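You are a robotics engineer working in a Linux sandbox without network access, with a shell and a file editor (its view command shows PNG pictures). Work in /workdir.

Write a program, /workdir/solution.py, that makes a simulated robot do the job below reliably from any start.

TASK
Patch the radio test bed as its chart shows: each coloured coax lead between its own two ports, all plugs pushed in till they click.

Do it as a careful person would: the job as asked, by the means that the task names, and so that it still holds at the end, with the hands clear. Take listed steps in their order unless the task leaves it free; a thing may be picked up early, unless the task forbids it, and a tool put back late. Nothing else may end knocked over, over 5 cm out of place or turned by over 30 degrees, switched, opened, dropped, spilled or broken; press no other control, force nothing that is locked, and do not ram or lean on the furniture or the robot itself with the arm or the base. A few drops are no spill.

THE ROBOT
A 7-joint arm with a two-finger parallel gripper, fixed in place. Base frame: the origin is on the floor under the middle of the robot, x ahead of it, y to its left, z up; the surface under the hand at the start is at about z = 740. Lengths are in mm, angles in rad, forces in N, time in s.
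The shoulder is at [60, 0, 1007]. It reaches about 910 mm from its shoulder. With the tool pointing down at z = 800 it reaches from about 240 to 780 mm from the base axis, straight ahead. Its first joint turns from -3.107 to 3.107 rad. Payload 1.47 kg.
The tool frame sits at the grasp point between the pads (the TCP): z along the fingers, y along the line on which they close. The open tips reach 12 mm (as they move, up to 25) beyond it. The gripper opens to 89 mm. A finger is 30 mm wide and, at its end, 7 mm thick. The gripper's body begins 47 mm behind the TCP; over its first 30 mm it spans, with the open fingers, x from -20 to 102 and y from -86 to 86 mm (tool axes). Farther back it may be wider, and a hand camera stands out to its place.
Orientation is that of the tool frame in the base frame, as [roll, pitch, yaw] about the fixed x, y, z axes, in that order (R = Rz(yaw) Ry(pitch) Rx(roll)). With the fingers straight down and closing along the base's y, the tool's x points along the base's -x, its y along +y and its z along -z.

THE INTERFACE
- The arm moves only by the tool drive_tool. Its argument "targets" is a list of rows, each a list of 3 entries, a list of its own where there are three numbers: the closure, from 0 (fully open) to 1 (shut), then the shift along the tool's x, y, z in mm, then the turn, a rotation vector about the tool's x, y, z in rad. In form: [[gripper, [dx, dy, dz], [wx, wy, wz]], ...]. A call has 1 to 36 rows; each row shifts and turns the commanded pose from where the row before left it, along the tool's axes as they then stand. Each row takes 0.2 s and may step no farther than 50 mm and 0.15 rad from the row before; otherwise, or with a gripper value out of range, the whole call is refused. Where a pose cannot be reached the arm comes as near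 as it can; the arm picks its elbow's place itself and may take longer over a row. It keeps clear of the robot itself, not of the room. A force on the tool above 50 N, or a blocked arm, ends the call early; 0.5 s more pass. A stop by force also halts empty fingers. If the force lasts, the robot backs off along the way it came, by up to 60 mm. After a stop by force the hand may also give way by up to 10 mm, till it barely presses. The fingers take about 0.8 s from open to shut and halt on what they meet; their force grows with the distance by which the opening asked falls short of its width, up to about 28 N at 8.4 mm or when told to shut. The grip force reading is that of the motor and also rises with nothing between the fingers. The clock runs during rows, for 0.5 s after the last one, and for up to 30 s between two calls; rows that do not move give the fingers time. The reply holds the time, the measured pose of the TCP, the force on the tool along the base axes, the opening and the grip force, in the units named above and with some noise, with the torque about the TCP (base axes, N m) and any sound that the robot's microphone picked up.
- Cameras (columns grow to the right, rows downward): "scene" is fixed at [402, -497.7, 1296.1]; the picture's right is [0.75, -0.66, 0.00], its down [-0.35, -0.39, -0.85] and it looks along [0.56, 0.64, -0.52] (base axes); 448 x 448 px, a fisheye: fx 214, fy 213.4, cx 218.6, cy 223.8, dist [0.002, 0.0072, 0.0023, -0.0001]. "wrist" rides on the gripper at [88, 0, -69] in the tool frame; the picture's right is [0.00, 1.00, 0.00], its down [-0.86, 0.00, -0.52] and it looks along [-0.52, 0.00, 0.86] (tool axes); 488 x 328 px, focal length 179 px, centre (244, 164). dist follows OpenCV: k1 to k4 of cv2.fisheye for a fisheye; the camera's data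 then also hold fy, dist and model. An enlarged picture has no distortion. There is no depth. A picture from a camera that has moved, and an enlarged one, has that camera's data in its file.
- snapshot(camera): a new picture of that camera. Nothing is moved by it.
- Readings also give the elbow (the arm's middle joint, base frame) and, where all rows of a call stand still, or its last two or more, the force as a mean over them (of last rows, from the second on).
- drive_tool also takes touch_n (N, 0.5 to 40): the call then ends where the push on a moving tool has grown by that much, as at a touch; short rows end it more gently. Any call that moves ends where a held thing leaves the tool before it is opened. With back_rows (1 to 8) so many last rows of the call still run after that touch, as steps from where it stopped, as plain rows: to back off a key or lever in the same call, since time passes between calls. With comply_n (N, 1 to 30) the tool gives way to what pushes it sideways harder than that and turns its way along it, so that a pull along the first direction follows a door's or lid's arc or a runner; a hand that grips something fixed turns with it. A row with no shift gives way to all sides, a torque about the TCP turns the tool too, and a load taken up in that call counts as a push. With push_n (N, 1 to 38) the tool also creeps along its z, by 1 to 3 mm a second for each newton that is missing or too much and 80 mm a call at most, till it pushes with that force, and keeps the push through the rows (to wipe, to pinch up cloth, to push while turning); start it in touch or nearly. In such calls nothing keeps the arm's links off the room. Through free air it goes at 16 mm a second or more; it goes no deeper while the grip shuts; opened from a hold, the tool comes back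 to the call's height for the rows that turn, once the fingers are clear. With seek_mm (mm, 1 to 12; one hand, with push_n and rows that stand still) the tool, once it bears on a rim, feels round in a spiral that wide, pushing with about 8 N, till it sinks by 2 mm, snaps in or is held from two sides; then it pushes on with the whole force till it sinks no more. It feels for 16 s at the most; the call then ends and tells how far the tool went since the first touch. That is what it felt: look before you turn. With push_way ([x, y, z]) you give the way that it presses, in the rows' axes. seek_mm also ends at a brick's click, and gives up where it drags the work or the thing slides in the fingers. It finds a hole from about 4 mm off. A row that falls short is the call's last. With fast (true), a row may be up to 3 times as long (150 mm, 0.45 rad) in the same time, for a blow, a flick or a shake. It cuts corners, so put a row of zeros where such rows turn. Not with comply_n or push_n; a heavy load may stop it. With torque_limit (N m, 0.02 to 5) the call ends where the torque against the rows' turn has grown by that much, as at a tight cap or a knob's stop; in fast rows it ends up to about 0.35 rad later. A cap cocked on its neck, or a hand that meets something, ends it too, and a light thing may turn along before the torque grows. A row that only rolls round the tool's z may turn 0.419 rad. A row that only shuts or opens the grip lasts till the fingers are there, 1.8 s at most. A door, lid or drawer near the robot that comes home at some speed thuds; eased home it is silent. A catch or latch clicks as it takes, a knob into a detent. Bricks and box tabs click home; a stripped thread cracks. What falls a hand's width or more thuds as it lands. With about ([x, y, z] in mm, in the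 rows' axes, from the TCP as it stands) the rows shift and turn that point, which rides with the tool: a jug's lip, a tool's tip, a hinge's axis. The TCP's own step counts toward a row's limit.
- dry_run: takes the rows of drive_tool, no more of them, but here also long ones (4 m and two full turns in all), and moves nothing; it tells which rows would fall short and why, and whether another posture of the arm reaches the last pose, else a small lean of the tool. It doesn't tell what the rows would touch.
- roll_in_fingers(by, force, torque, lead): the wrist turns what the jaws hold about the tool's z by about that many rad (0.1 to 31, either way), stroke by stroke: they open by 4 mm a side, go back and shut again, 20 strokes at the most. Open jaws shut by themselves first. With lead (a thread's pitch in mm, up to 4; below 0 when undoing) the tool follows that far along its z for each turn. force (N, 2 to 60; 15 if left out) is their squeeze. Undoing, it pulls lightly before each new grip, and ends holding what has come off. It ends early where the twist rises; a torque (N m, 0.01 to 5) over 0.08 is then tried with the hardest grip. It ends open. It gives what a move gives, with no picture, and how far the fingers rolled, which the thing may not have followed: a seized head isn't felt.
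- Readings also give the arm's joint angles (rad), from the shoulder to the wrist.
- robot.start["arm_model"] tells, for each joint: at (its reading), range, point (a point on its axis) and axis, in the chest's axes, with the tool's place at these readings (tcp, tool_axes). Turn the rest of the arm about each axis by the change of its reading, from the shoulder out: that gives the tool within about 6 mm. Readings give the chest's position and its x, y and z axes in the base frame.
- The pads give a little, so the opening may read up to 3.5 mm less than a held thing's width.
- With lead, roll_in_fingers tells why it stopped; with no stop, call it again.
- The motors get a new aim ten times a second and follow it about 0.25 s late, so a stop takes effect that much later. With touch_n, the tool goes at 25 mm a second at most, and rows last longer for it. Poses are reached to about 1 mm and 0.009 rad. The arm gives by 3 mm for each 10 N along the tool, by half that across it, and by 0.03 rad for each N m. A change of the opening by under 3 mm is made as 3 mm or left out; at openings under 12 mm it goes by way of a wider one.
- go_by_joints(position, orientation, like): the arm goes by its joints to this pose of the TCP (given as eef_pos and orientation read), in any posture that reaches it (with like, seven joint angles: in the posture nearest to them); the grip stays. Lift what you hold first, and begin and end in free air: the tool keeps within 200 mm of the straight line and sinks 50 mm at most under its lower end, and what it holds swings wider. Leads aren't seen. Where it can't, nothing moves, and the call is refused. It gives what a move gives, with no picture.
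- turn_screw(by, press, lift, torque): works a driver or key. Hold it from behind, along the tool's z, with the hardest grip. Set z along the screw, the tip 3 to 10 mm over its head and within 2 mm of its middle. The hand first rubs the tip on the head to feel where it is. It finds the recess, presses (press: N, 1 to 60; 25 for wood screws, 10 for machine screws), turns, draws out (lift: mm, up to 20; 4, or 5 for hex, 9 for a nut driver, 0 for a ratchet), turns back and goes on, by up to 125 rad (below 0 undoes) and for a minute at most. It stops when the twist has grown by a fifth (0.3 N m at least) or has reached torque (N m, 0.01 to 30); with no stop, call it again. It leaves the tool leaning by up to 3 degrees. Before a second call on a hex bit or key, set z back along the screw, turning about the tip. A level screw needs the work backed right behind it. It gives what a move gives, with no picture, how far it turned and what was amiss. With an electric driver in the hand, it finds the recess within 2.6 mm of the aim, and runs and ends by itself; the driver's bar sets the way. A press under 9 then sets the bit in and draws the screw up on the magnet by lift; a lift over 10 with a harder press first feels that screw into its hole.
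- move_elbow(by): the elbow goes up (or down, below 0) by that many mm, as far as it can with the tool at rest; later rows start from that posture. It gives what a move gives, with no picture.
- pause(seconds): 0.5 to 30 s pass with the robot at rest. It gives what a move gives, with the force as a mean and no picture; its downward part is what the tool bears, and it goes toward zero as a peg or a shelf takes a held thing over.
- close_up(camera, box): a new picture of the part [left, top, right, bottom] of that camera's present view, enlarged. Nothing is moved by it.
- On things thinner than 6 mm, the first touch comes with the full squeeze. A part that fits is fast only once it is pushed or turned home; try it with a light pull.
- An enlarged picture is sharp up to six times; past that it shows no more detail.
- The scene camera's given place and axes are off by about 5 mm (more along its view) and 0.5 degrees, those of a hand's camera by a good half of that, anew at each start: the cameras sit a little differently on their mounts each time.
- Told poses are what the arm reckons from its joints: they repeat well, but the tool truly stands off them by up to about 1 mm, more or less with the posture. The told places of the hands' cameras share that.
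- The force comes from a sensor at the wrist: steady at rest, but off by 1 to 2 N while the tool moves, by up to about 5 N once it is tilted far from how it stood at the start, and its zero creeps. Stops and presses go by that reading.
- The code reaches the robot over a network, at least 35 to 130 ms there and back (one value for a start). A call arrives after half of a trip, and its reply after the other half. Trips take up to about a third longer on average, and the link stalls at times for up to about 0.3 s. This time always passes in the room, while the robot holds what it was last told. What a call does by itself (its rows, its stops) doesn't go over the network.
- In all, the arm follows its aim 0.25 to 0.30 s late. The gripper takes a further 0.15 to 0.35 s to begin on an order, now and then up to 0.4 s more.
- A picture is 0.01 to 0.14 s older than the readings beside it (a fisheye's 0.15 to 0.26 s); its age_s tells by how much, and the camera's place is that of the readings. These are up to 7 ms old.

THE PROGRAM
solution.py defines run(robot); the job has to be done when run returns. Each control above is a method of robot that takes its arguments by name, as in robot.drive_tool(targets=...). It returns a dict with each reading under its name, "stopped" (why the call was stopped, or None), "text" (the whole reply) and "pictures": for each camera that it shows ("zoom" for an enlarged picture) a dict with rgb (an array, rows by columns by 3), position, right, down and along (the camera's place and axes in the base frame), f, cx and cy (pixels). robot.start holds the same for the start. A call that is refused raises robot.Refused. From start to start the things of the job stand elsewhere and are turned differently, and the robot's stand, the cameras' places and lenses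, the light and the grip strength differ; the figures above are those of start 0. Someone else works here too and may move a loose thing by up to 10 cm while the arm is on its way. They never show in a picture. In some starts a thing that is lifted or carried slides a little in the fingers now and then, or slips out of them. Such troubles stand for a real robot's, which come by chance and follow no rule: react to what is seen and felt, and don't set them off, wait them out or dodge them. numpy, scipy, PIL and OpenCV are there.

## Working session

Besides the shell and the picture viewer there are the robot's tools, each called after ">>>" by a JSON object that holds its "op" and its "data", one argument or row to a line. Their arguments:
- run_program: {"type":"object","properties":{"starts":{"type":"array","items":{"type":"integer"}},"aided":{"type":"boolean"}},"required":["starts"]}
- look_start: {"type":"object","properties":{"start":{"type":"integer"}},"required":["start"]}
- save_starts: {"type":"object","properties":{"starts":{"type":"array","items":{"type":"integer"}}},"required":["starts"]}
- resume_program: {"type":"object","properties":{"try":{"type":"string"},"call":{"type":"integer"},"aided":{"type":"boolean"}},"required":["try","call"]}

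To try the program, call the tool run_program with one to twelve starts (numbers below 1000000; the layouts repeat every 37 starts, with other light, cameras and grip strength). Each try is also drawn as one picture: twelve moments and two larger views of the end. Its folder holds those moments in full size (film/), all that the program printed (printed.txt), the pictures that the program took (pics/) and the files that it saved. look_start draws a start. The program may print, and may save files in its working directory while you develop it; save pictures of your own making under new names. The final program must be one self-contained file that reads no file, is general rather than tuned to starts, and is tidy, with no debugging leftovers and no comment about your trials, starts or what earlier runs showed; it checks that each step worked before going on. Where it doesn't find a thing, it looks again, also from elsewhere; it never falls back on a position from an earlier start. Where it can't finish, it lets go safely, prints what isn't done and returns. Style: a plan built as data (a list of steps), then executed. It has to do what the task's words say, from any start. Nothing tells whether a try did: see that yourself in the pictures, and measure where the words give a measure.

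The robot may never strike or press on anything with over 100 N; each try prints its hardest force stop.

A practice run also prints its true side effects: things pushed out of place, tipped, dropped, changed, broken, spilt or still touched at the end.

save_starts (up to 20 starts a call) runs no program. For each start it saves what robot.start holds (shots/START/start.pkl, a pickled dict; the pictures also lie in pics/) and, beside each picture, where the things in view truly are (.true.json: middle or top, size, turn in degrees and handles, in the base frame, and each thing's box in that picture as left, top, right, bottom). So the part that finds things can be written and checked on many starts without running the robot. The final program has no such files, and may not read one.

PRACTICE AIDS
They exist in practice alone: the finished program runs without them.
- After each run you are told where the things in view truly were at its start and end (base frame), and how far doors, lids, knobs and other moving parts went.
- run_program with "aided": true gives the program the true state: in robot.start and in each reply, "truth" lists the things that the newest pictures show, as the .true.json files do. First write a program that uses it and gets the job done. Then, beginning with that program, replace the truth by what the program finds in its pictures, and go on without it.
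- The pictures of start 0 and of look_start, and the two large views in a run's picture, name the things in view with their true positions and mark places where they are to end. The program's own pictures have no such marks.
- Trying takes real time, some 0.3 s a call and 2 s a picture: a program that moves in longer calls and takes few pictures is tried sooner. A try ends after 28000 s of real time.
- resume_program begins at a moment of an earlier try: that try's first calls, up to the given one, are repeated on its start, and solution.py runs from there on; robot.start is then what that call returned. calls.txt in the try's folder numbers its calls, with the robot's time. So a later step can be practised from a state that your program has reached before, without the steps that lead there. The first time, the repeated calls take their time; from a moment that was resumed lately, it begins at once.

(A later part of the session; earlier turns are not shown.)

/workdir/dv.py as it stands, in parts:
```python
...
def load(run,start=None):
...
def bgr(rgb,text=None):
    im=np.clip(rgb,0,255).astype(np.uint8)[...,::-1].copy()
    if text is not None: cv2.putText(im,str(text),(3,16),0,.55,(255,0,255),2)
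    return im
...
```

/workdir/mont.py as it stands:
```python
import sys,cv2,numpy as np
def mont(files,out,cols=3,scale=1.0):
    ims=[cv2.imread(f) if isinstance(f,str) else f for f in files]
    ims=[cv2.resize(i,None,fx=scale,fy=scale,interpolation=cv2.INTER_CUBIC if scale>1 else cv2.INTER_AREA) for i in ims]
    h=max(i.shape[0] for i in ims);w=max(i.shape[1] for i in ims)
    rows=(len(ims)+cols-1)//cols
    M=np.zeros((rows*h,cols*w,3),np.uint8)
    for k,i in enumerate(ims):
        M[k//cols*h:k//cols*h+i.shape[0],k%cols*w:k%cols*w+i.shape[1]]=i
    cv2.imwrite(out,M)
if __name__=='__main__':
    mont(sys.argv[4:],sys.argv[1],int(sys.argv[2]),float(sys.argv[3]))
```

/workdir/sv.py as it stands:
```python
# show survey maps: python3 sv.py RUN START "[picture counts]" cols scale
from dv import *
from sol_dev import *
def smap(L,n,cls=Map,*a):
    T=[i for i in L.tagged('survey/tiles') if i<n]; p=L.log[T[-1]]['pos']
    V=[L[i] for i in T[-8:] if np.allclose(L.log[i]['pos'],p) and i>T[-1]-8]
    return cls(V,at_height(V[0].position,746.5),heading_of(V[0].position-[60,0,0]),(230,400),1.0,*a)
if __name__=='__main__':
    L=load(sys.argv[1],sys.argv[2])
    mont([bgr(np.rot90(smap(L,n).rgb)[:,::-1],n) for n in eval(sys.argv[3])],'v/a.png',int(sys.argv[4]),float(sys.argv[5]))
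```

>>> {"op": "run_program", "data": {
  "starts": [44,79,444,346,14,20,486,528,564,601,640,678]
}}

```text
start 44: the program ran to its end; ended at 745 s after 518 calls; force stops 0; side effects: none; picture: runs/022_start44/film.png
truly, at the start (base frame, mm): red coax lead middle [155.0, 473.0, 743.0]; red coax plug middle [81.0, 634.0, 746.0], turned -4.0 degrees; red coax plug middle [316.0, 400.0, 746.0], turned -86.0 degrees; yellow coax lead middle [109.0, 339.0, 743.0]; yellow coax plug middle [4.0, 482.0, 746.0], turned 8.0 degrees; yellow coax plug middle [282.0, 300.0, 746.0], turned -74.0 degrees; blue coax lead middle [81.0, 437.0, 743.0]; blue coax plug middle [11.0, 599.0, 746.0], turned -5.0 degrees; blue coax plug middle [241.0, 360.0, 746.0], turned -87.0 degrees; green coax lead middle [473.0, 155.0, 743.0]; green coax plug middle [400.0, 316.0, 746.0], turned -4.0 degrees; green coax plug middle [634.0, 81.0, 746.0], turned -86.0 degrees; orange coax lead middle [394.0, 82.0, 743.0]; orange coax plug middle [326.0, 245.0, 746.0], turned -6.0 degrees; orange coax plug middle [554.0, 4.0, 746.0], turned -88.0 degrees; purple coax lead middle [438.0, 119.0, 743.0]
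truly, at the end (base frame, mm): red coax lead middle [181.0, 484.0, 763.0]; red coax plug middle [150.0, 628.0, 779.0], turned -45.0 degrees; red coax plug middle [330.0, 452.0, 780.0], turned -51.0 degrees; yellow coax lead middle [170.0, 473.0, 763.0]; yellow coax plug middle [180.0, 595.0, 780.0], turned -47.0 degrees; yellow coax plug middle [302.0, 486.0, 780.0], turned -49.0 degrees; blue coax lead middle [218.0, 428.0, 761.0]; blue coax plug middle [210.0, 562.0, 780.0], turned -47.0 degrees; blue coax plug middle [360.0, 417.0, 780.0], turned -50.0 degrees; green coax lead middle [442.0, 217.0, 766.0]; green coax plug middle [408.0, 358.0, 779.0], turned -49.0 degrees; green coax plug middle [594.0, 184.0, 780.0], turned -50.0 degrees; orange coax lead middle [476.0, 177.0, 770.0]; orange coax plug middle [436.0, 324.0, 780.0], turned -50.0 degrees; orange coax plug middle [623.0, 150.0, 780.0], turned -49.0 degrees; purple coax lead middle [471.0, 179.0, 764.0]
All leads are plugged in as the chart shows.

start 79: the program ran to its end; ended at 750 s after 538 calls; force stops 0; side effects: none; picture: runs/022_start79/film.png
truly, at the start (base frame, mm): red coax lead middle [177.0, 293.0, 743.0]; red coax plug middle [298.0, 170.0, 746.0], turned -101.0 degrees; yellow coax lead middle [164.0, 304.0, 745.0]; yellow coax plug middle [336.0, 246.0, 746.0], turned -86.0 degrees; blue coax lead middle [212.0, 454.0, 743.0]; blue coax plug middle [352.0, 358.0, 746.0], turned -94.0 degrees; green coax lead middle [455.0, 114.0, 743.0]; green coax plug middle [390.0, 278.0, 746.0], turned -7.0 degrees; green coax plug middle [613.0, 32.0, 746.0], turned -89.0 degrees; orange coax lead middle [454.0, -17.0, 743.0]; orange coax plug middle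 [376.0, 142.0, 746.0], turned -2.0 degrees; orange coax plug middle [618.0, -86.0, 746.0], turned -84.0 degrees; purple coax lead middle [632.0, 64.0, 743.0]; purple coax plug middle [508.0, 190.0, 746.0], turned 16.0 degrees; purple coax plug middle [809.0, 49.0, 746.0], turned -66.0 degrees; channel emulator middle [516.0, 379.0, 774.0], turned -47.0 degrees
truly, at the end (base frame, mm): red coax lead middle [245.0, 426.0, 770.0]; red coax plug middle [219.0, 576.0, 780.0], turned -52.0 degrees; red coax plug middle [388.0, 373.0, 779.0], turned -48.0 degrees; yellow coax lead middle [230.0, 413.0, 758.0]; yellow coax plug middle [247.0, 541.0, 779.0], turned -52.0 degrees; yellow coax plug middle [358.0, 406.0, 779.0], turned -47.0 degrees; blue coax lead middle [289.0, 361.0, 761.0]; blue coax plug middle [275.0, 505.0, 779.0], turned -52.0 degrees; blue coax plug middle [419.0, 341.0, 779.0], turned -48.0 degrees; green coax lead middle [504.0, 148.0, 769.0]; green coax plug middle [471.0, 285.0, 780.0], turned -46.0 degrees; green coax plug middle [657.0, 129.0, 780.0], turned -49.0 degrees; orange coax lead middle [534.0, 115.0, 770.0]; orange coax plug middle [502.0, 253.0, 780.0], turned -47.0 degrees; orange coax plug middle [686.0, 95.0, 780.0], turned -49.0 degrees; purple coax lead middle [510.0, 119.0, 760.0]
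All leads are plugged in as the chart shows.

start 444: the program ran to its end; ended at 898 s after 625 calls; force stops 0; side effects: none; picture: runs/022_start444/film.png
truly, at the start (base frame, mm): red coax lead middle [138.0, 576.0, 743.0]; red coax plug middle [94.0, 748.0, 746.0], turned -14.0 degrees; red coax plug middle [284.0, 475.0, 746.0], turned -96.0 degrees; yellow coax lead middle [86.0, 293.0, 740.0]; yellow coax plug middle [12.0, 454.0, 746.0], turned -4.0 degrees; yellow coax plug middle [247.0, 219.0, 746.0], turned -86.0 degrees; blue coax lead middle [108.0, 396.0, 743.0]; blue coax plug middle [38.0, 558.0, 746.0], turned -5.0 degrees; blue coax plug middle [268.0, 319.0, 746.0], turned -87.0 degrees; green coax lead middle [424.0, 204.0, 745.0]; green coax plug middle [339.0, 356.0, 746.0], turned -2.0 degrees; green coax plug middle [592.0, 155.0, 746.0], turned -78.0 degrees; orange coax lead middle [402.0, 84.0, 743.0]; orange coax plug middle [329.0, 245.0, 746.0], turned -4.0 degrees; orange coax plug middle [564.0, 11.0, 746.0], turned -86.0 degrees; purple coax lead middle [499.0, 140.0, 743.0]
truly, at the end (base frame, mm): red coax lead middle [197.0, 490.0, 763.0]; red coax plug middle [154.0, 638.0, 779.0], turned -37.0 degrees; red coax plug middle [344.0, 462.0, 779.0], turned -43.0 degrees; yellow coax lead middle [185.0, 478.0, 762.0]; yellow coax plug middle [188.0, 610.0, 780.0], turned -39.0 degrees; yellow coax plug middle [310.0, 491.0, 780.0], turned -41.0 degrees; blue coax lead middle [241.0, 440.0, 763.0]; blue coax plug middle [223.0, 583.0, 780.0], turned -39.0 degrees; blue coax plug middle [378.0, 431.0, 780.0], turned -41.0 degrees; green coax lead middle [449.0, 236.0, 765.0]; green coax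 plug middle [436.0, 383.0, 780.0], turned -41.0 degrees; green coax plug middle [590.0, 207.0, 780.0], turned -52.0 degrees; orange coax lead middle [479.0, 203.0, 768.0]; orange coax plug middle [470.0, 354.0, 780.0], turned -41.0 degrees; orange coax plug middle [618.0, 171.0, 780.0], turned -52.0 degrees; purple coax lead middle [458.0, 216.0, 761.0]
All leads are plugged in as the chart shows.

start 346: the program ran to its end; ended at 778 s after 556 calls; force stops 0; side effects: none; picture: runs/022_start346/film.png
truly, at the start (base frame, mm): red coax lead middle [233.0, 411.0, 743.0]; red coax plug middle [396.0, 341.0, 746.0], turned -84.0 degrees; yellow coax lead middle [139.0, 456.0, 744.0]; yellow coax plug middle [299.0, 381.0, 747.0], turned -87.0 degrees; blue coax lead middle [178.0, 347.0, 743.0]; blue coax plug middle [339.0, 273.0, 746.0], turned -86.0 degrees; green coax lead middle [458.0, 29.0, 745.0]; green coax plug middle [348.0, 151.0, 746.0], turned 7.0 degrees; green coax plug middle [623.0, 51.0, 747.0], turned -48.0 degrees; orange coax lead middle [557.0, 23.0, 743.0]; orange coax plug middle [519.0, 195.0, 746.0], turned -16.0 degrees; orange coax plug middle [701.0, -80.0, 746.0], turned -96.0 degrees; purple coax lead middle [487.0, 33.0, 744.0]; purple coax plug middle [418.0, 195.0, 746.0], turned -3.0 degrees; purple coax plug middle [645.0, -22.0, 747.0], turned -74.0 degrees; channel emulator middle [520.0, 388.0, 774.0], turned -45.0 degrees
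truly, at the end (base frame, mm): red coax lead middle [247.0, 421.0, 765.0]; red coax plug middle [206.0, 566.0, 780.0], turned -49.0 degrees; red coax plug middle [394.0, 378.0, 780.0], turned -44.0 degrees; yellow coax lead middle [229.0, 406.0, 761.0]; yellow coax plug middle [234.0, 532.0, 780.0], turned -50.0 degrees; yellow coax plug middle [362.0, 409.0, 780.0], turned -44.0 degrees; blue coax lead middle [282.0, 361.0, 765.0]; blue coax plug middle [264.0, 498.0, 780.0], turned -49.0 degrees; blue coax plug middle [426.0, 346.0, 780.0], turned -45.0 degrees; green coax lead middle [498.0, 150.0, 761.0]; green coax plug middle [479.0, 293.0, 779.0], turned -43.0 degrees; green coax plug middle [643.0, 124.0, 779.0], turned -52.0 degrees; orange coax lead middle [534.0, 115.0, 762.0]; orange coax plug middle [512.0, 262.0, 780.0], turned -44.0 degrees; orange coax plug middle [672.0, 88.0, 779.0], turned -48.0 degrees; purple coax lead middle [505.0, 125.0, 760.0]
All leads are plugged in as the chart shows.

start 14: the program ran to its end; ended at 687 s after 482 calls; force stops 0; side effects: none; picture: runs/022_start14/film.png
truly, at the start (base frame, mm): red coax lead middle [117.0, 502.0, 743.0]; red coax plug middle [281.0, 435.0, 746.0], turned -84.0 degrees; yellow coax lead middle [110.0, 463.0, 745.0]; yellow coax plug middle [103.0, 641.0, 746.0], turned -25.0 degrees; yellow coax plug middle [231.0, 333.0, 746.0], turned -108.0 degrees; blue coax lead middle [84.0, 474.0, 743.0]; blue coax plug middle [246.0, 400.0, 746.0], turned -87.0 degrees; green coax lead middle [438.0, 190.0, 743.0]; green coax plug middle [364.0, 352.0, 746.0], turned -4.0 degrees; green coax plug middle [599.0, 117.0, 746.0], turned -86.0 degrees; orange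 coax lead middle [522.0, 105.0, 744.0]; orange coax plug middle [451.0, 265.0, 746.0], turned -4.0 degrees; orange coax plug middle [685.0, 29.0, 746.0], turned -86.0 degrees; purple coax lead middle [439.0, 139.0, 744.0]; purple coax plug middle [414.0, 309.0, 747.0], turned -25.0 degrees; purple coax plug middle [580.0, 34.0, 746.0], turned -98.0 degrees
truly, at the end (base frame, mm): red coax lead middle [148.0, 508.0, 761.0]; red coax plug middle [112.0, 660.0, 780.0], turned -32.0 degrees; red coax plug middle [292.0, 475.0, 780.0], turned -48.0 degrees; yellow coax lead middle [140.0, 501.0, 760.0]; yellow coax plug middle [149.0, 637.0, 780.0], turned -33.0 degrees; yellow coax plug middle [262.0, 507.0, 779.0], turned -46.0 degrees; blue coax lead middle [192.0, 462.0, 766.0]; blue coax plug middle [187.0, 612.0, 780.0], turned -33.0 degrees; blue coax plug middle [323.0, 442.0, 780.0], turned -47.0 degrees; green coax lead middle [407.0, 240.0, 766.0]; green coax plug middle [374.0, 386.0, 780.0], turned -46.0 degrees; green coax plug middle [547.0, 216.0, 780.0], turned -48.0 degrees; orange coax lead middle [436.0, 211.0, 763.0]; orange coax plug middle [404.0, 353.0, 779.0], turned -47.0 degrees; orange coax plug middle [577.0, 182.0, 780.0], turned -49.0 degrees; purple coax lead middle [432.0, 199.0, 761.0]
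All leads are plugged in as the chart shows.

start 20: the program ran to its end; ended at 821 s after 572 calls; force stops 0; side effects: none; picture: runs/022_start20/film.png
truly, at the start (base frame, mm): red coax lead middle [294.0, 295.0, 744.0]; red coax plug middle [299.0, 471.0, 746.0], turned -27.0 degrees; red coax plug middle [415.0, 181.0, 746.0], turned -96.0 degrees; yellow coax lead middle [240.0, 308.0, 745.0]; yellow coax plug middle [155.0, 463.0, 746.0], turned 1.0 degrees; yellow coax plug middle [407.0, 251.0, 746.0], turned -81.0 degrees; blue coax lead middle [284.0, 374.0, 743.0]; blue coax plug middle [214.0, 535.0, 746.0], turned -4.0 degrees; blue coax plug middle [445.0, 304.0, 746.0], turned -86.0 degrees; green coax lead middle [694.0, 99.0, 743.0]; green coax plug middle [621.0, 260.0, 746.0], turned -4.0 degrees; orange coax lead middle [550.0, 48.0, 743.0]; orange coax plug middle [493.0, 216.0, 746.0], turned -10.0 degrees; purple coax lead middle [614.0, 84.0, 743.0]; purple coax plug middle [541.0, 245.0, 746.0], turned -4.0 degrees
truly, at the end (base frame, mm): red coax lead middle [361.0, 433.0, 767.0]; red coax plug middle [316.0, 579.0, 780.0], turned -38.0 degrees; red coax plug middle [511.0, 409.0, 779.0], turned -44.0 degrees; yellow coax lead middle [354.0, 422.0, 758.0]; yellow coax plug middle [351.0, 551.0, 779.0], turned -39.0 degrees; yellow coax plug middle [479.0, 441.0, 779.0], turned -43.0 degrees; blue coax lead middle [404.0, 383.0, 766.0]; blue coax plug middle [386.0, 522.0, 780.0], turned -39.0 degrees; blue coax plug middle [544.0, 379.0, 780.0], turned -44.0 degrees; green coax lead middle [654.0, 187.0, 766.0]; green coax plug middle [599.0, 327.0, 780.0], turned -42.0 degrees; green coax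 plug middle [804.0, 162.0, 780.0], turned -38.0 degrees; orange coax lead middle [689.0, 157.0, 772.0]; orange coax plug middle [631.0, 295.0, 780.0], turned -43.0 degrees; orange coax plug middle [841.0, 135.0, 780.0], turned -36.0 degrees; purple coax lead middle [653.0, 149.0, 760.0]
All leads are plugged in as the chart shows.

start 486: the program ran to its end; ended at 738 s after 524 calls; force stops 0; side effects: none; picture: runs/022_start486/film.png
truly, at the start (base frame, mm): red coax lead middle [177.0, 293.0, 743.0]; red coax plug middle [298.0, 170.0, 746.0], turned -101.0 degrees; yellow coax lead middle [164.0, 304.0, 745.0]; yellow coax plug middle [336.0, 246.0, 746.0], turned -86.0 degrees; blue coax lead middle [212.0, 454.0, 743.0]; blue coax plug middle [352.0, 358.0, 746.0], turned -94.0 degrees; green coax lead middle [455.0, 114.0, 743.0]; green coax plug middle [390.0, 278.0, 746.0], turned -7.0 degrees; green coax plug middle [613.0, 32.0, 746.0], turned -89.0 degrees; orange coax lead middle [454.0, -17.0, 743.0]; orange coax plug middle [376.0, 142.0, 746.0], turned -2.0 degrees; orange coax plug middle [618.0, -86.0, 746.0], turned -84.0 degrees; purple coax lead middle [632.0, 64.0, 743.0]; purple coax plug middle [508.0, 190.0, 746.0], turned 16.0 degrees; purple coax plug middle [809.0, 49.0, 746.0], turned -66.0 degrees; channel emulator middle [516.0, 379.0, 774.0], turned -47.0 degrees
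truly, at the end (base frame, mm): red coax lead middle [246.0, 426.0, 771.0]; red coax plug middle [219.0, 577.0, 780.0], turned -52.0 degrees; red coax plug middle [389.0, 374.0, 780.0], turned -48.0 degrees; yellow coax lead middle [230.0, 413.0, 758.0]; yellow coax plug middle [247.0, 541.0, 779.0], turned -52.0 degrees; yellow coax plug middle [358.0, 406.0, 779.0], turned -47.0 degrees; blue coax lead middle [289.0, 360.0, 762.0]; blue coax plug middle [275.0, 505.0, 779.0], turned -52.0 degrees; blue coax plug middle [419.0, 340.0, 779.0], turned -48.0 degrees; green coax lead middle [504.0, 148.0, 768.0]; green coax plug middle [471.0, 285.0, 780.0], turned -46.0 degrees; green coax plug middle [657.0, 129.0, 780.0], turned -49.0 degrees; orange coax lead middle [534.0, 114.0, 769.0]; orange coax plug middle [501.0, 252.0, 780.0], turned -47.0 degrees; orange coax plug middle [687.0, 95.0, 780.0], turned -49.0 degrees; purple coax lead middle [512.0, 117.0, 759.0]
All leads are plugged in as the chart shows.

start 528: the program ran to its end; ended at 668 s after 461 calls; force stops 0; side effects: none; picture: runs/022_start528/film.png
truly, at the start (base frame, mm): red coax lead middle [225.0, 402.0, 743.0]; red coax plug middle [152.0, 564.0, 746.0], turned -4.0 degrees; red coax plug middle [387.0, 329.0, 746.0], turned -86.0 degrees; yellow coax lead middle [153.0, 441.0, 745.0]; yellow coax plug middle [41.0, 574.0, 746.0], turned 8.0 degrees; yellow coax plug middle [330.0, 421.0, 746.0], turned -70.0 degrees; blue coax lead middle [191.0, 367.0, 743.0]; blue coax plug middle [117.0, 529.0, 746.0], turned -3.0 degrees; blue coax plug middle [352.0, 294.0, 746.0], turned -86.0 degrees; green coax lead middle [544.0, 84.0, 743.0]; green coax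 plug middle [470.0, 245.0, 746.0], turned -4.0 degrees; green coax plug middle [705.0, 11.0, 746.0], turned -86.0 degrees; orange coax lead middle [443.0, -33.0, 743.0]; orange coax plug middle [343.0, 114.0, 746.0], turned 6.0 degrees; orange coax plug middle [614.0, -78.0, 746.0], turned -76.0 degrees; purple coax lead middle [508.0, 49.0, 743.0]
truly, at the end (base frame, mm): red coax lead middle [260.0, 399.0, 766.0]; red coax plug middle [220.0, 549.0, 780.0], turned -32.0 degrees; red coax plug middle [404.0, 380.0, 779.0], turned -41.0 degrees; yellow coax lead middle [253.0, 391.0, 759.0]; yellow coax plug middle [257.0, 524.0, 779.0], turned -34.0 degrees; yellow coax plug middle [370.0, 409.0, 780.0], turned -39.0 degrees; blue coax lead middle [308.0, 355.0, 767.0]; blue coax plug middle [296.0, 501.0, 780.0], turned -33.0 degrees; blue coax plug middle [440.0, 352.0, 780.0], turned -39.0 degrees; green coax lead middle [513.0, 155.0, 762.0]; green coax plug middle [498.0, 304.0, 780.0], turned -39.0 degrees; green coax plug middle [655.0, 119.0, 780.0], turned -55.0 degrees; orange coax lead middle [541.0, 122.0, 768.0]; orange coax plug middle [532.0, 275.0, 780.0], turned -39.0 degrees; orange coax plug middle [680.0, 82.0, 780.0], turned -55.0 degrees; purple coax lead middle [521.0, 136.0, 761.0]
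All leads are plugged in as the chart shows.

start 564: the program ran to its end; ended at 666 s after 457 calls; force stops 0; side effects: none; picture: runs/022_start564/film.png
truly, at the start (base frame, mm): red coax lead middle [262.0, 357.0, 743.0]; red coax plug middle [164.0, 504.0, 746.0], turned 5.0 degrees; red coax plug middle [433.0, 310.0, 746.0], turned -77.0 degrees; yellow coax lead middle [183.0, 432.0, 747.0]; yellow coax plug middle [68.0, 563.0, 746.0], turned 13.0 degrees; yellow coax plug middle [361.0, 407.0, 746.0], turned -69.0 degrees; blue coax lead middle [204.0, 328.0, 743.0]; blue coax plug middle [108.0, 477.0, 746.0], turned 4.0 degrees; blue coax plug middle [374.0, 279.0, 746.0], turned -78.0 degrees; green coax lead middle [565.0, 81.0, 743.0]; green coax plug middle [498.0, 245.0, 746.0], turned -6.0 degrees; orange coax lead middle [411.0, 12.0, 743.0]; orange coax plug middle [349.0, 178.0, 746.0], turned -8.0 degrees; orange coax plug middle [566.0, -73.0, 746.0], turned -90.0 degrees; purple coax lead middle [494.0, 34.0, 743.0]; purple coax plug middle [423.0, 196.0, 746.0], turned -5.0 degrees
truly, at the end (base frame, mm): red coax lead middle [274.0, 406.0, 766.0]; red coax plug middle [235.0, 549.0, 780.0], turned -30.0 degrees; red coax plug middle [421.0, 402.0, 779.0], turned -45.0 degrees; yellow coax lead middle [267.0, 405.0, 760.0]; yellow coax plug middle [273.0, 526.0, 779.0], turned -32.0 degrees; yellow coax plug middle [389.0, 433.0, 779.0], turned -43.0 degrees; blue coax lead middle [321.0, 364.0, 766.0]; blue coax plug middle [312.0, 503.0, 780.0], turned -31.0 degrees; blue coax plug middle [453.0, 371.0, 780.0], turned -45.0 degrees; green coax lead middle [513.0, 171.0, 761.0]; green coax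 plug middle [506.0, 318.0, 780.0], turned -45.0 degrees; green coax plug middle [653.0, 132.0, 779.0], turned -56.0 degrees; orange coax lead middle [541.0, 135.0, 768.0]; orange coax plug middle [537.0, 285.0, 780.0], turned -45.0 degrees; orange coax plug middle [679.0, 95.0, 780.0], turned -55.0 degrees; purple coax lead middle [519.0, 148.0, 761.0]
All leads are plugged in as the chart shows.

start 601: the program ran to its end; ended at 669 s after 454 calls; force stops 0; side effects: none; picture: runs/022_start601/film.png
truly, at the start (base frame, mm): red coax lead middle [262.0, 357.0, 743.0]; red coax plug middle [164.0, 504.0, 746.0], turned 5.0 degrees; red coax plug middle [433.0, 310.0, 746.0], turned -77.0 degrees; yellow coax lead middle [183.0, 432.0, 747.0]; yellow coax plug middle [68.0, 563.0, 746.0], turned 13.0 degrees; yellow coax plug middle [361.0, 407.0, 746.0], turned -69.0 degrees; blue coax lead middle [204.0, 328.0, 743.0]; blue coax plug middle [108.0, 477.0, 746.0], turned 4.0 degrees; blue coax plug middle [374.0, 279.0, 746.0], turned -78.0 degrees; green coax lead middle [565.0, 81.0, 743.0]; green coax plug middle [498.0, 245.0, 746.0], turned -6.0 degrees; green coax plug middle [723.0, 1.0, 746.0], turned -88.0 degrees; orange coax lead middle [411.0, 12.0, 743.0]; orange coax plug middle [349.0, 178.0, 746.0], turned -8.0 degrees; orange coax plug middle [566.0, -73.0, 746.0], turned -90.0 degrees; purple coax lead middle [494.0, 34.0, 743.0]
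truly, at the end (base frame, mm): red coax lead middle [274.0, 406.0, 766.0]; red coax plug middle [235.0, 548.0, 780.0], turned -30.0 degrees; red coax plug middle [421.0, 403.0, 780.0], turned -45.0 degrees; yellow coax lead middle [267.0, 405.0, 760.0]; yellow coax plug middle [273.0, 526.0, 779.0], turned -32.0 degrees; yellow coax plug middle [389.0, 433.0, 779.0], turned -43.0 degrees; blue coax lead middle [321.0, 364.0, 766.0]; blue coax plug middle [312.0, 503.0, 780.0], turned -31.0 degrees; blue coax plug middle [453.0, 371.0, 780.0], turned -45.0 degrees; green coax lead middle [514.0, 169.0, 761.0]; green coax plug middle [506.0, 317.0, 779.0], turned -44.0 degrees; green coax plug middle [654.0, 132.0, 780.0], turned -55.0 degrees; orange coax lead middle [541.0, 136.0, 768.0]; orange coax plug middle [538.0, 286.0, 780.0], turned -45.0 degrees; orange coax plug middle [679.0, 95.0, 780.0], turned -55.0 degrees; purple coax lead middle [519.0, 147.0, 761.0]
All leads are plugged in as the chart shows.

start 640: the program ran to its end; ended at 727 s after 491 calls; force stops 0; side effects: none; picture: runs/022_start640/film.png
truly, at the start (base frame, mm): red coax lead middle [388.0, 156.0, 746.0]; red coax plug middle [471.0, -3.0, 746.0], turned -122.0 degrees; yellow coax lead middle [272.0, 217.0, 743.0]; yellow coax plug middle [331.0, 384.0, 746.0], turned -48.0 degrees; yellow coax plug middle [337.0, 52.0, 746.0], turned -130.0 degrees; blue coax lead middle [344.0, 225.0, 743.0]; blue coax plug middle [406.0, 59.0, 746.0], turned -131.0 degrees; green coax lead middle [433.0, -292.0, 743.0]; green coax plug middle [455.0, -116.0, 746.0], turned -36.0 degrees; green coax plug middle [532.0, -440.0, 746.0], turned -118.0 degrees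; orange coax lead middle [222.0, -173.0, 741.0]; orange coax plug middle [295.0, -11.0, 746.0], turned -53.0 degrees; orange coax plug middle [273.0, -342.0, 746.0], turned -135.0 degrees; purple coax lead middle [314.0, -242.0, 743.0]; purple coax plug middle [365.0, -72.0, 746.0], turned -45.0 degrees; purple coax plug middle [388.0, -404.0, 746.0], turned -127.0 degrees
truly, at the end (base frame, mm): red coax lead middle [430.0, 214.0, 762.0]; red coax plug middle [510.0, 343.0, 780.0], turned -75.0 degrees; red coax plug middle [511.0, 87.0, 779.0], turned -88.0 degrees; yellow coax lead middle [418.0, 208.0, 763.0]; yellow coax plug middle [521.0, 300.0, 780.0], turned -76.0 degrees; yellow coax plug middle [509.0, 132.0, 780.0], turned -86.0 degrees; blue coax lead middle [433.0, 143.0, 763.0]; blue coax plug middle [532.0, 257.0, 780.0], turned -76.0 degrees; blue coax plug middle [515.0, 42.0, 779.0], turned -87.0 degrees; green coax lead middle [436.0, -167.0, 763.0]; green coax plug middle [519.0, -34.0, 779.0], turned -84.0 degrees; green coax plug middle [509.0, -295.0, 779.0], turned -89.0 degrees; orange coax lead middle [440.0, -212.0, 771.0]; orange coax plug middle [522.0, -78.0, 780.0], turned -86.0 degrees; orange coax plug middle [513.0, -341.0, 780.0], turned -87.0 degrees; purple coax lead middle [417.0, -187.0, 760.0]
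All leads are plugged in as the chart shows.

start 678: the program ran to its end; ended at 753 s after 550 calls; force stops 0; side effects: none; picture: runs/022_start678/film.png
truly, at the start (base frame, mm): red coax lead middle [211.0, 469.0, 745.0]; red coax plug middle [115.0, 626.0, 746.0], turned 10.0 degrees; red coax plug middle [375.0, 388.0, 746.0], turned -92.0 degrees; yellow coax lead middle [109.0, 355.0, 742.0]; yellow coax plug middle [263.0, 267.0, 746.0], turned -91.0 degrees; blue coax lead middle [166.0, 500.0, 743.0]; blue coax plug middle [344.0, 472.0, 746.0], turned -75.0 degrees; green coax lead middle [610.0, 163.0, 743.0]; green coax plug middle [495.0, 298.0, 746.0], turned 12.0 degrees; green coax plug middle [785.0, 137.0, 746.0], turned -70.0 degrees; orange coax lead middle [408.0, 116.0, 743.0]; orange coax plug middle [349.0, 283.0, 746.0], turned -9.0 degrees; orange coax plug middle [563.0, 29.0, 746.0], turned -91.0 degrees; purple coax lead middle [473.0, 155.0, 743.0]; purple coax plug middle [400.0, 316.0, 746.0], turned -4.0 degrees; purple coax plug middle [634.0, 81.0, 746.0], turned -86.0 degrees
truly, at the end (base frame, mm): red coax lead middle [235.0, 509.0, 759.0]; red coax plug middle [215.0, 658.0, 779.0], turned -33.0 degrees; red coax plug middle [373.0, 487.0, 780.0], turned -48.0 degrees; yellow coax lead middle [230.0, 505.0, 760.0]; yellow coax plug middle [253.0, 634.0, 778.0], turned -32.0 degrees; yellow coax plug middle [343.0, 521.0, 780.0], turned -48.0 degrees; blue coax lead middle [279.0, 466.0, 762.0]; blue coax plug middle [291.0, 610.0, 780.0], turned -33.0 degrees; blue coax plug middle [402.0, 453.0, 779.0], turned -48.0 degrees; green coax lead middle [478.0, 253.0, 763.0]; green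 coax plug middle [452.0, 397.0, 780.0], turned -47.0 degrees; green coax plug middle [624.0, 217.0, 779.0], turned -50.0 degrees; orange coax lead middle [508.0, 218.0, 770.0]; orange coax plug middle [482.0, 364.0, 780.0], turned -48.0 degrees; orange coax plug middle [655.0, 184.0, 780.0], turned -49.0 degrees; purple coax lead middle [479.0, 222.0, 760.0]
All leads are plugged in as the chart shows.
```

```bash
cd /workdir && python3 sm.py 022
```

```text
== 022_start14 [157 t688] real time 890.994
   [59 t170] receiver A purple [581, 34] -0.1 [G(0.0,0.0)] 8 crowded
   [59 t179] touch 3.9 [-0.1, 0.1, -0.9]
   [95 t360] receiver B green [600, 116] 0.0 [G(0.1,0.0)] 7 
   [104 t405] OUT 1 green [371, 349] 1.0 [] 0 crowdedhard
   [104 t405] draw 24 15 84 [339, 271] [469, 171] [428, 244] G(0.0,0.0, lift=0.6)
   F 11 14 13 22 13 13 12 20 13 21 13 20
== 022_start20 [212 t821] real time 928.139
   [40 t71] receiver B green [856, 24] 0.0 [G(0.4,0.0)] 1 hard
   [40 t71] draw 24 21 111 [748, 38] [697, 93] [799, 48] G(0.0,0.0, lift=0.6)
   [47 t110] receiver B green [804, 66] -0.0 [G(0.1,0.0)] 5 
   [56 t158] OUT 1 green [613, 305] 1.3 [G(0.1,7.0)] 2 hard
   [56 t158] draw 24 34 39 [604, 267] [598, 237] [588, 275] G(0.0,0.0, lift=0.6)
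   [72 t241] receiver A purple [777, 10] 0.0 [G(0.1,0.0)] 6 
   [99 t381] receiver C orange [706, -37] -0.6 [G(0.1,0.0)] 5 
   [153 t592] SETBACK the red plug is no longer where it was seen
   [177 t622] transmitter A red [297, 474] 1.2 [] 0 hard
   [177 t622] draw 24 22 75 [279, 402] [409, 398] [346, 440] G(0.0,0.0, lift=0.6)
   F 14 23 11 14 15 14 10 12 15 14 14 22
== 022_start346 [193 t778] real time 900.184
   [86 t310] OUT 2 orange [519, 199] 0.7 [G(0.0,0.0)] 7 crowded
   [86 t324] SETBACK the fingers did not reach the bench
   [96 t345] receiver [657, 134, 780] 0.6 0.9
   [104 t353] OUT 2 orange [520, 198] 0.7 [G(0.0,7.0)] 6 crowdedhard
   [104 t353] draw 24 27 201 [508, 33] [569, -45] [529, 151] G(0.0,0.0, lift=0.6)
   [147 t583] IN 1 yellow [300, 375] 0.6 [G(0.0,0.0)] 8 crowded
   [165 t677] IN 2 red [385, 350] -0.0 [G(0.3,0.0)] 5 
   [165 t690] SETBACK the red lead snagged or slipped as it was lifted
   [183 t719] IN 2 red [385, 359] 0.0 [G(0.3,0.0)] 5 
   F 12 11 14 22 10 22 14 13 12 24 10 21
== 022_start44 [156 t745] real time 893.154
   [85 t334] OUT 3 purple [363, 288] 1.0 [G(0.0,0.0)] 8 crowdedhard
   [85 t334] draw 11 49 192 [402, 134] [566, 115] [419, 240] G(0.0,0.0, lift=0.6)
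   [92 t384] OUT 3 purple [397, 254] 1.8 [G(0.0,0.0)] 8 crowded
   [92 t393] touch 4.3 [0.5, 1.0, -0.5]
   F 14X(-8) 14 24 12 13 18X(-6) 17X(-6) 17 20 14 22 14 13 12 23
== 022_start444 [245 t898] real time 951.784
   [57 t91] transmitter A red [94, 749] 1.3 [] 0 hard
   [57 t91] draw 24 32 57 [81, 695] [51, 694] [62, 750] G(0.4,0.0, lift=0.6)
   [80 t142] transmitter A red [70, 749] 1.2 [G(0.3,0.0)] 4 
   [82 t165] held -0.3 8.3 0.7
   [82 t165] SETBACK the red plug has shifted between the fingers
   [190 t705] SETBACK the yellow plug is no longer where it was seen
   [208 t741] IN 1 yellow [58, 298] -0.8 [] 0 hard
   [208 t741] SETBACK the yellow plug cannot be taken where it lies
   F 13 20 14 13 11 21 14 14 15 13 10 18
== 022_start486 [197 t738] real time 837.540
   [63 t85] receiver A purple [810, 50] 0.4 [] 0 hard
   [63 t85] draw 24 31 75 [742, 27] [683, -19] [749, 16] G(0.4,0.0, lift=0.6)
   [100 t226] transmitter C blue [154, 626] 1.3 [G(0.1,0.0)] 6 
   [101 t249] lettering 0.9 [0.4, -1.6]
   [169 t576] transmitter A red [174, 473] 1.2 [G(0.0,0.0)] 8 crowded
   [169 t584] touch 4.2 [0.4, 0.2, -0.6]
   F 11 14 11 12 20 13 12 20 20 13 13 13
== 022_start528 [150 t668] real time 792.512
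   [50 t126] IN 1 yellow [348, 416] 1.2 [G(0.1,0.0)] 6 
   [77 t263] receiver B green [706, 9.9] 0.0 [G(0.1,0.0)] 7 
   F 11 23 14 17 15 21 12 13 10 17 11 15
== 022_start564 [149 t666] real time 773.443
   F 14 13 16 23 15 14 13 16 15 22 12 11
== 022_start601 [150 t669] real time 761.334
   F 15 12 13 16 17 13 15 15 11 21 15 12
== 022_start640 [168 t726] real time 805.881
   [70 t178] receiver B green [533, -440] -0.4 [] 0 hard
   [70 t178] draw 24 28 39 [500, -421] [458, -394] [492, -413] G(0.3,0.0, lift=0.6)
   F 21 12 12 13 11 10 15 17 14 11 21 13
== 022_start678 [220 t753] real time 865.732
   [62 t82] receiver B green [786, 137] 0.3 [G(0.1,0.0)] 4 
   [119 t329] SETBACK the blue plug is no longer where it was seen
   [149 t363] IN 3 blue [361, 467] 1.0 [] 0 crowdedhard
   [149 t363] draw 24 25 39 [342, 433] [335, 384] [354, 418] G(0.0,0.0, lift=0.6)
   [174 t492] OUT 3 purple [397, 323] 1.0 [G(0.0,0.0)] 8 crowded
   [212 t716] held -0.6 5.5 0.6
   F 11 15 16 13 10 20 12 14 15 11 18 17
   inspect -2.0 -1.0 -2.0 -1.5 -4.0 -1.5 -1.5 -1.5 -1.0 -1.0 -2.0 -1.5
== 022_start79 [198 t750] real time 865.498
   [41 t70] transmitter C blue [153, 626] 1.3 [G(0.1,0.0)] 6 
   [43 t92] held -0.6 6.2 0.9
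   [81 t178] receiver A purple [811, 51] 0.4 [] 0 hard
   [81 t178] draw 24 33 66 [751, 29] [694, -19] [751, 14] G(0.4,0.0, lift=0.6)
   [163 t550] transmitter A red [174, 473] 1.2 [G(0.0,0.0)] 8 crowdedhard
   [163 t550] draw 11 19 66 [159, 411] [155, 311] [163, 376] G(0.0,0.0, lift=0.6)
   [191 t734] lettering 0.9 [0.1, 1.6]
   F 12 19 12 13 16 11 14 13 15 11 10 17
```

```bash
cd /workdir && grep -n -B6 -A8 "SETBACK" runs/022_start346/notes.txt | cut -c1-200; echo; grep -n -B4 -A8 "SETBACK" runs/022_start444/notes.txt | cut -c1-200; cat dv.py mv.py off.py
```

```text
78-[79 t294] push 6.524 6.699 2.035 1.410 
79-[79 t295] push 7.882 9.915 2.345 2.430 
80-[79 t296] push 9.303 10.200 1.455 1.540 
81-[79 t297] push 11.646 10.184 0.952 1.630 snap
82-[79 t299] depth 0.365 [-0.24, -1.06, -1.09]
83-[86 t310] OUT 2 orange [519.93, 199.87, 746.9] 0.764 [Grip(tilt=0.0, back=0.0, lift=1.5)] 7 crowded
84:[86 t324] SETBACK the fingers did not reach the bench
85-[89 t334] emulator [406.11, 390.03, 780.4] 0.797 1.000
86-[92 t338] emulator [524.11, 273.98, 780.4] 0.797 1.000
87-[96 t345] receiver [657.43, 134.31, 780.4] 0.684 0.997
88-[104 t353] OUT 2 orange [520.77, 198.89, 746.9] 0.732 [Grip(tilt=0.0, back=7.0, lift=1.5)] 6 crowdedhard
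89-[104 t353] draw 24 27.719 201.000 [508.4, 33.95, 746.9] [569.73, -45.04, 746.9] [529.54, 151.91, 746.9] Grip(tilt=0.0, back=0.0, lift=0.6)
90-[104 t364] touch -0.400 [0.46, 0.22, -1.0]
91-[104 t367] pinched 3.100 0.200
92-[111 t396] OUT 2 orange [514.71, 154.5, 746.9] 1.274 [Grip(tilt=0.0, back=0.0, lift=1.5)] 8 
--
181-[158 t662] push 6.422 10.221 -1.522 2.350 
182-[158 t663] push 9.200 10.417 -1.320 1.290 snap
183-[158 t665] depth -2.018 [-0.82, -0.2, -0.7]
184-[165 t677] IN 2 red [385.76, 350.73, 746.9] -0.010 [Grip(tilt=0.3, back=0.0, lift=1.5)] 5 
185-[165 t684] touch -0.216 [0.86, 0.86, -1.72]
186-[165 t687] pinched 13.200 1.000
187:[165 t690] SETBACK the red lead snagged or slipped as it was lifted
188-[168 t699] transmitter [247.84, 544.35, 780.4] 0.696 1.000
189-[172 t706] emulator [406.06, 390.27, 780.4] 0.795 1.000
190-[175 t709] emulator [523.94, 273.96, 780.4] 0.795 1.000
191-[183 t719] IN 2 red [385.86, 359.54, 746.9] 0.090 [Grip(tilt=0.3, back=0.0, lift=1.5)] 5 
192-[183 t728] touch -0.316 [0.21, 0.05, -1.82]
193-[183 t730] pinched 13.200 1.100
194-[183 t734] lifted [-0.4, 0.2, -1.4]
195-[183 t737] carried [-0.7, 0.42, -1.26] 13.200

15-[80 t159] lifted [-0.7, -0.3, -0.2]
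16-[80 t165] carried [-0.49, -0.24, -0.45] 12.900
17-[81 t165] lettering 0.981 [0.2, -1.2]
18-[82 t165] held -0.330 8.377 0.790
19:[82 t165] SETBACK the red plug has shifted between the fingers
20-[85 t186] transmitter [198.64, 625.07, 780.0] 0.888 1.000
21-[89 t194] emulator [356.15, 475.29, 780.0] 0.861 1.000
22-[92 t198] emulator [481.9, 367.53, 780.0] 0.861 1.000
23-[100 t209] transmitter A red [53.09, 704.16, 746.5] 1.256 [Grip(tilt=0.0, back=0.0, lift=1.5)] 8 
24-[100 t217] touch 0.000 [0.07, 0.34, -1.5]
25-[100 t220] pinched 12.900 1.000
26-[100 t224] lifted [-0.3, -0.1, -0.5]
27-[100 t230] carried [-0.4, -0.17, -0.59] 12.900
--
169-[183 t682] push 7.264 12.867 0.614 3.330 
170-[183 t683] push 9.239 11.939 0.224 1.580 
171-[183 t684] push 11.148 12.559 0.271 1.840 snap
172-[183 t688] depth -0.275 [-0.68, -0.48, -0.75]
173:[190 t705] SETBACK the yellow plug is no longer where it was seen
174-[193 t715] transmitter [198.82, 625.44, 780.0] 0.887 1.000
175-[197 t724] emulator [356.29, 475.34, 780.0] 0.859 1.000
176-[200 t727] emulator [481.84, 367.66, 780.0] 0.861 1.000
177-[208 t741] IN 1 yellow [58.51, 298.9, 746.5] -0.853 [] 0 hard
178:[208 t741] SETBACK the yellow plug cannot be taken where it lies
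179-[211 t752] transmitter [198.79, 625.07, 780.0] 0.887 1.000
180-[215 t760] emulator [356.42, 475.31, 780.0] 0.860 1.000
181-[218 t764] emulator [481.64, 367.56, 780.0] 0.860 1.000
182-[226 t775] transmitter B yellow [11.76, 456.69, 746.5] 1.504 [Grip(tilt=0.0, back=0.0, lift=1.5)] 8 
183-[226 t785] touch 0.200 [-0.06, -0.2, -1.3]
184-[226 t787] pinched 12.900 1.100
185-[226 t792] lifted [-0.2, 0.0, -0.3]
186-[226 t801] carried [-0.2, -0.15, -0.29] 12.900
import pickle,glob,os,sys,cv2,numpy as np
from mont import mont
def rd(run,start=None):
    return sorted(glob.glob(f'/workdir/runs/{int(run):03d}_start{"*" if start is None else start}'))[0]
def load(run,start=None):
    import sol_dev as S
    d=rd(run,start); D=pickle.load(open(d+'/log.pkl','rb'))
    fs=sorted([f for f in glob.glob(d+'/pics/*.png') if not os.path.basename(f).startswith('000_')],key=lambda f:int(os.path.basename(f).split('_')[0]))
    class L:
        log=D['log']; trace=D['trace']; job=D['job']; dir=d; extra=D.get('extra')
        def __len__(s): return len(D['log'])
        def __getitem__(s,i):
            m=D['log'][i]; v=S.View((cv2.imread(fs[i])[...,::-1]*m['gain']).astype(np.float32),m['position'],m['axes'],m['f'],m['centre']); v.m=m; return v
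        def tagged(s,t): return [i for i,m in enumerate(D['log']) if t in m['tag']]
    assert len(fs)==len(D['log']),(len(fs),len(D['log']))
    return L()
def bgr(rgb,text=None):
    im=np.clip(rgb,0,255).astype(np.uint8)[...,::-1].copy()
    if text is not None: cv2.putText(im,str(text),(3,16),0,.55,(255,0,255),2)
    return im
if __name__=='__main__':
    L=load(sys.argv[1],sys.argv[2]); idx=eval(sys.argv[5]) if len(sys.argv)>5 else range(len(L))
    mont([bgr(L[i].rgb,i) for i in idx],'v/a.png',int(sys.argv[3]),float(sys.argv[4]))
# python3 mv.py RUN "[(start,n),..]" cols scale : survey maps, cropped
from sv import *
ims=[]
for s,n in eval(sys.argv[2]):
    L=load(sys.argv[1],s); im=np.rot90(smap(L,n).rgb)[:,::-1][20:400,100:700]; ims.append(bgr(im,'%d:%d'%(s,n)))
mont(ims,'v/a.png',int(sys.argv[3]),float(sys.argv[4]))
# rebuild a Job offline at picture count n
from dv import *
from sol_dev import *
import sol_dev as S, re
def job_at(run,s,n):
    L=load(run,s); st=pickle.load(open(f'shots/{s%37}/start.pkl','rb'))
    class Rb: start=st
    J=Job(Rb); ns=dict(vars(S),array=np.array,np=np)
    txt=L.job
    J.boxes=eval(re.search(r"'boxes': (\{.*?\)\}), 'rows'",txt,re.S)[1],ns)
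    J.rows=eval(re.search(r"'rows': (\{.*?\)\}), 'ports'",txt,re.S)[1].replace('Row(','Row(lettering=None,'),ns)
    J.ports=eval(re.search(r"'ports': (\[.*?\)\]), 'moved'",txt,re.S)[1],ns)
    J.bench=eval(re.search(r"'bench': (.*?), 'boxes'",txt,re.S)[1],ns)
    for p in J.ports: p.plugged=False
    cur=None
    for l in open(L.dir+'/notes.txt'):
        m=re.match(r'\[(\d+) t\d+\] (.*)',l)
        if not m or int(m[1])>=n: continue
        for p in J.ports:
            if m[2].startswith(p.name+' '): cur=p
        if m[2].startswith('push') and 'snap' in m[2]: cur.plugged=True
    T=[i for i in L.tagged('survey/tiles') if i<n]; p=L.log[T[-1]]['pos']
    V=[L[i] for i in T[-8:] if np.allclose(L.log[i]['pos'],p) and i>T[-1]-8]
    return J,V,L
```

```bash
cd /workdir && python3 - <<'E'
import pickle
for s,(a,b) in [(346,(305,330)),(346,(684,700))]:
    d=pickle.load(open(f'runs/022_start{s}/log.pkl','rb'))
    for t in d['trace']:
        if a<t[0]<b: print(t)
    print()
for s,(a,b) in [(20,(140,180)),(678,(105,150)),(444,(175,215))]:
    d=pickle.load(open(f'runs/022_start{s}/log.pkl','rb'))
    print(s,[(i,l['tag'].split('/')[1]+'/'+l['tag'].split('/')[2]) for i,l in enumerate(d['log']) if a<=i<=b and 'survey' not in l['tag']])
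E
```

```text
(307.0, 'travel', [417.6, 95.2, 1247.6], [0.36, -0.33, -0.07, 1.59, -0.02, 1.73, 0.02], [-0.9, -0.2, -0.2], 19.9, '', None, 79)
(310.5, 'travel', [454.8, 133.4, 886.1], [0.42, -0.06, -0.09, 2.36, -0.0, 0.84, -0.44], [0.3, 0.2, -0.7], 19.9, '', None, 85)
(311.9, 'pinch', [454.8, 133.4, 886.2], [0.42, -0.06, -0.09, 2.36, -0.0, 0.84, -0.44], [0.1, 0.1, -0.5], 16.1, '', None, 86)
(313.6, 'travel', [515.9, 195.7, 849.8], [0.46, 0.24, -0.05, 2.1, 0.01, 0.81, -0.36], [0.4, 0.2, -0.6], 16.1, '', None, 86)
(317.7, 'move', [516.4, 195.4, 774.2], [0.48, 0.4, -0.08, 2.13, 0.04, 0.62, -0.39], [0.0, -0.1, -0.4], 16.1, '', "stopped in row 17: the force on the tool changed by as much as was asked; the commanded pose now lies on the row's line, as far along as the tool got", 86)
(318.9, 'touch', [516.5, 195.5, 773.2], [0.48, 0.4, -0.08, 2.13, 0.04, 0.61, -0.39], [0.0, 0.0, -0.3], 16.1, '', None, 86)
(320.1, 'touch', [516.4, 195.5, 773.2], [0.48, 0.4, -0.08, 2.13, 0.04, 0.61, -0.39], [0.1, 0.1, -0.3], 16.1, '', None, 86)
(321.3, 'touch', [516.4, 195.5, 772.2], [0.48, 0.4, -0.08, 2.13, 0.04, 0.61, -0.39], [0.0, 0.1, -0.2], 16.1, '', None, 86)
(322.5, 'touch', [516.3, 195.6, 771.3], [0.48, 0.4, -0.08, 2.13, 0.04, 0.61, -0.39], [0.1, 0.1, -0.3], 16.1, '', None, 86)
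(323.6, 'touch', [516.2, 195.7, 770.1], [0.48, 0.4, -0.08, 2.13, 0.04, 0.61, -0.39], [-0.0, 0.1, -0.3], 16.1, '', None, 86)
(325.0, 'let_go', [516.2, 195.7, 770.1], [0.48, 0.4, -0.08, 2.13, 0.04, 0.61, -0.39], [0.0, 0.0, -0.4], 19.9, '', None, 86)
(328.8, 'let_go', [515.7, 195.1, 851.0], [0.48, 0.24, -0.08, 2.1, 0.02, 0.81, -0.37], [0.0, 0.1, -0.5], 19.9, '', None, 86)

(684.1, 'touch', [375.7, 351.7, 768.5], [0.53, 0.33, 0.33, 2.34, -0.87, 0.44, 1.63], [-0.7, -0.6, 1.8], 19.7, '', None, 165)
(685.3, 'pinch', [375.4, 351.3, 769.5], [0.53, 0.32, 0.33, 2.34, -0.86, 0.44, 1.63], [-0.2, 0.1, -0.6], 19.9, '', None, 165)
(686.9, 'pinch', [375.4, 351.3, 769.5], [0.53, 0.32, 0.33, 2.34, -0.86, 0.44, 1.63], [-0.2, 0.1, -0.6], 13.2, '', None, 165)
(690.2, 'carry', [375.3, 351.0, 839.0], [0.47, 0.13, 0.43, 2.36, -0.57, 0.55, 1.38], [-0.4, 0.0, -0.5], 0.0, '', 'stopped in row 4: the held thing left the tool; the commanded pose is now the measured one', 165)
(692.0, 'let_go', [375.3, 350.9, 838.8], [0.47, 0.13, 0.43, 2.36, -0.57, 0.55, 1.38], [-0.3, 0.0, -0.7], 19.9, '', None, 165)
(693.2, 'let_go', [375.4, 350.8, 850.5], [0.46, 0.1, 0.44, 2.35, -0.53, 0.58, 1.34], [-0.3, 0.0, -0.8], 19.9, '', None, 165)
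(696.6, 'travel', [221.6, 468.4, 1082.5], [0.75, -0.24, 0.44, 2.05, 0.14, 0.96, -0.1], [-0.6, -0.1, -0.4], 19.9, '', None, 165)
(698.9, 'travel', [184.4, 438.9, 872.6], [0.77, -0.07, 0.53, 2.52, 0.09, 0.39, -0.07], [-0.3, 0.3, -1.0], 19.9, '', None, 166)

20 [(152, 'take_plug/close_look'), (153, 'connect/measure_ports'), (154, 'measure_ports/measure_row'), (155, 'measure_ports/measure_row'), (156, 'measure_ports/measure_row'), (157, 'connect/measure_ports'), (158, 'measure_ports/measure_row'), (159, 'measure_ports/measure_row'), (160, 'measure_ports/measure_row'), (161, 'measure_ports/measure_row'), (162, 'measure_ports/measure_row'), (163, 'measure_ports/measure_row'), (176, 'take_plug/close_look')]
678 [(118, 'take_plug/close_look'), (119, 'connect/measure_ports'), (120, 'measure_ports/measure_row'), (121, 'measure_ports/measure_row'), (122, 'measure_ports/measure_row'), (123, 'connect/measure_ports'), (124, 'measure_ports/measure_row'), (125, 'measure_ports/measure_row'), (126, 'measure_ports/measure_row'), (127, 'measure_ports/measure_row'), (128, 'measure_ports/measure_row'), (129, 'measure_ports/measure_row'), (148, 'take_plug/close_look')]
444 [(180, 'take_plug/close_look'), (181, 'insert/check_row'), (182, 'insert/check_hold'), (189, 'take_plug/close_look'), (190, 'connect/measure_ports'), (191, 'measure_ports/measure_row'), (192, 'measure_ports/measure_row'), (193, 'measure_ports/measure_row'), (194, 'connect/measure_ports'), (195, 'measure_ports/measure_row'), (196, 'measure_ports/measure_row'), (197, 'measure_ports/measure_row'), (198, 'measure_ports/measure_row'), (199, 'measure_ports/measure_row'), (200, 'measure_ports/measure_row'), (207, 'take_plug/close_look'), (208, 'connect/measure_ports'), (209, 'measure_ports/measure_row'), (210, 'measure_ports/measure_row'),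 (211, 'measure_ports/measure_row'), (212, 'connect/measure_ports'), (213, 'measure_ports/measure_row'), (214, 'measure_ports/measure_row'), (215, 'measure_ports/measure_row')]
```

```bash
cd /workdir && python3 - <<'E'
from dv import *
ims=[]
for s,idx in [(20,[152,176]),(678,[118,148]),(444,[189,207]),(346,[85,103,164])]:
    L=load(22,s)
    ims+=[bgr(L[i].rgb,f'{s}:{i}') for i in idx]
mont(ims,'v/a.png',3,0.9)
E
cp v/a.png v/b.png; python3 mv.py 22 "[(444,189),(444,207),(20,152),(678,118)]" 2 1.0
```

```text
(no output)
```

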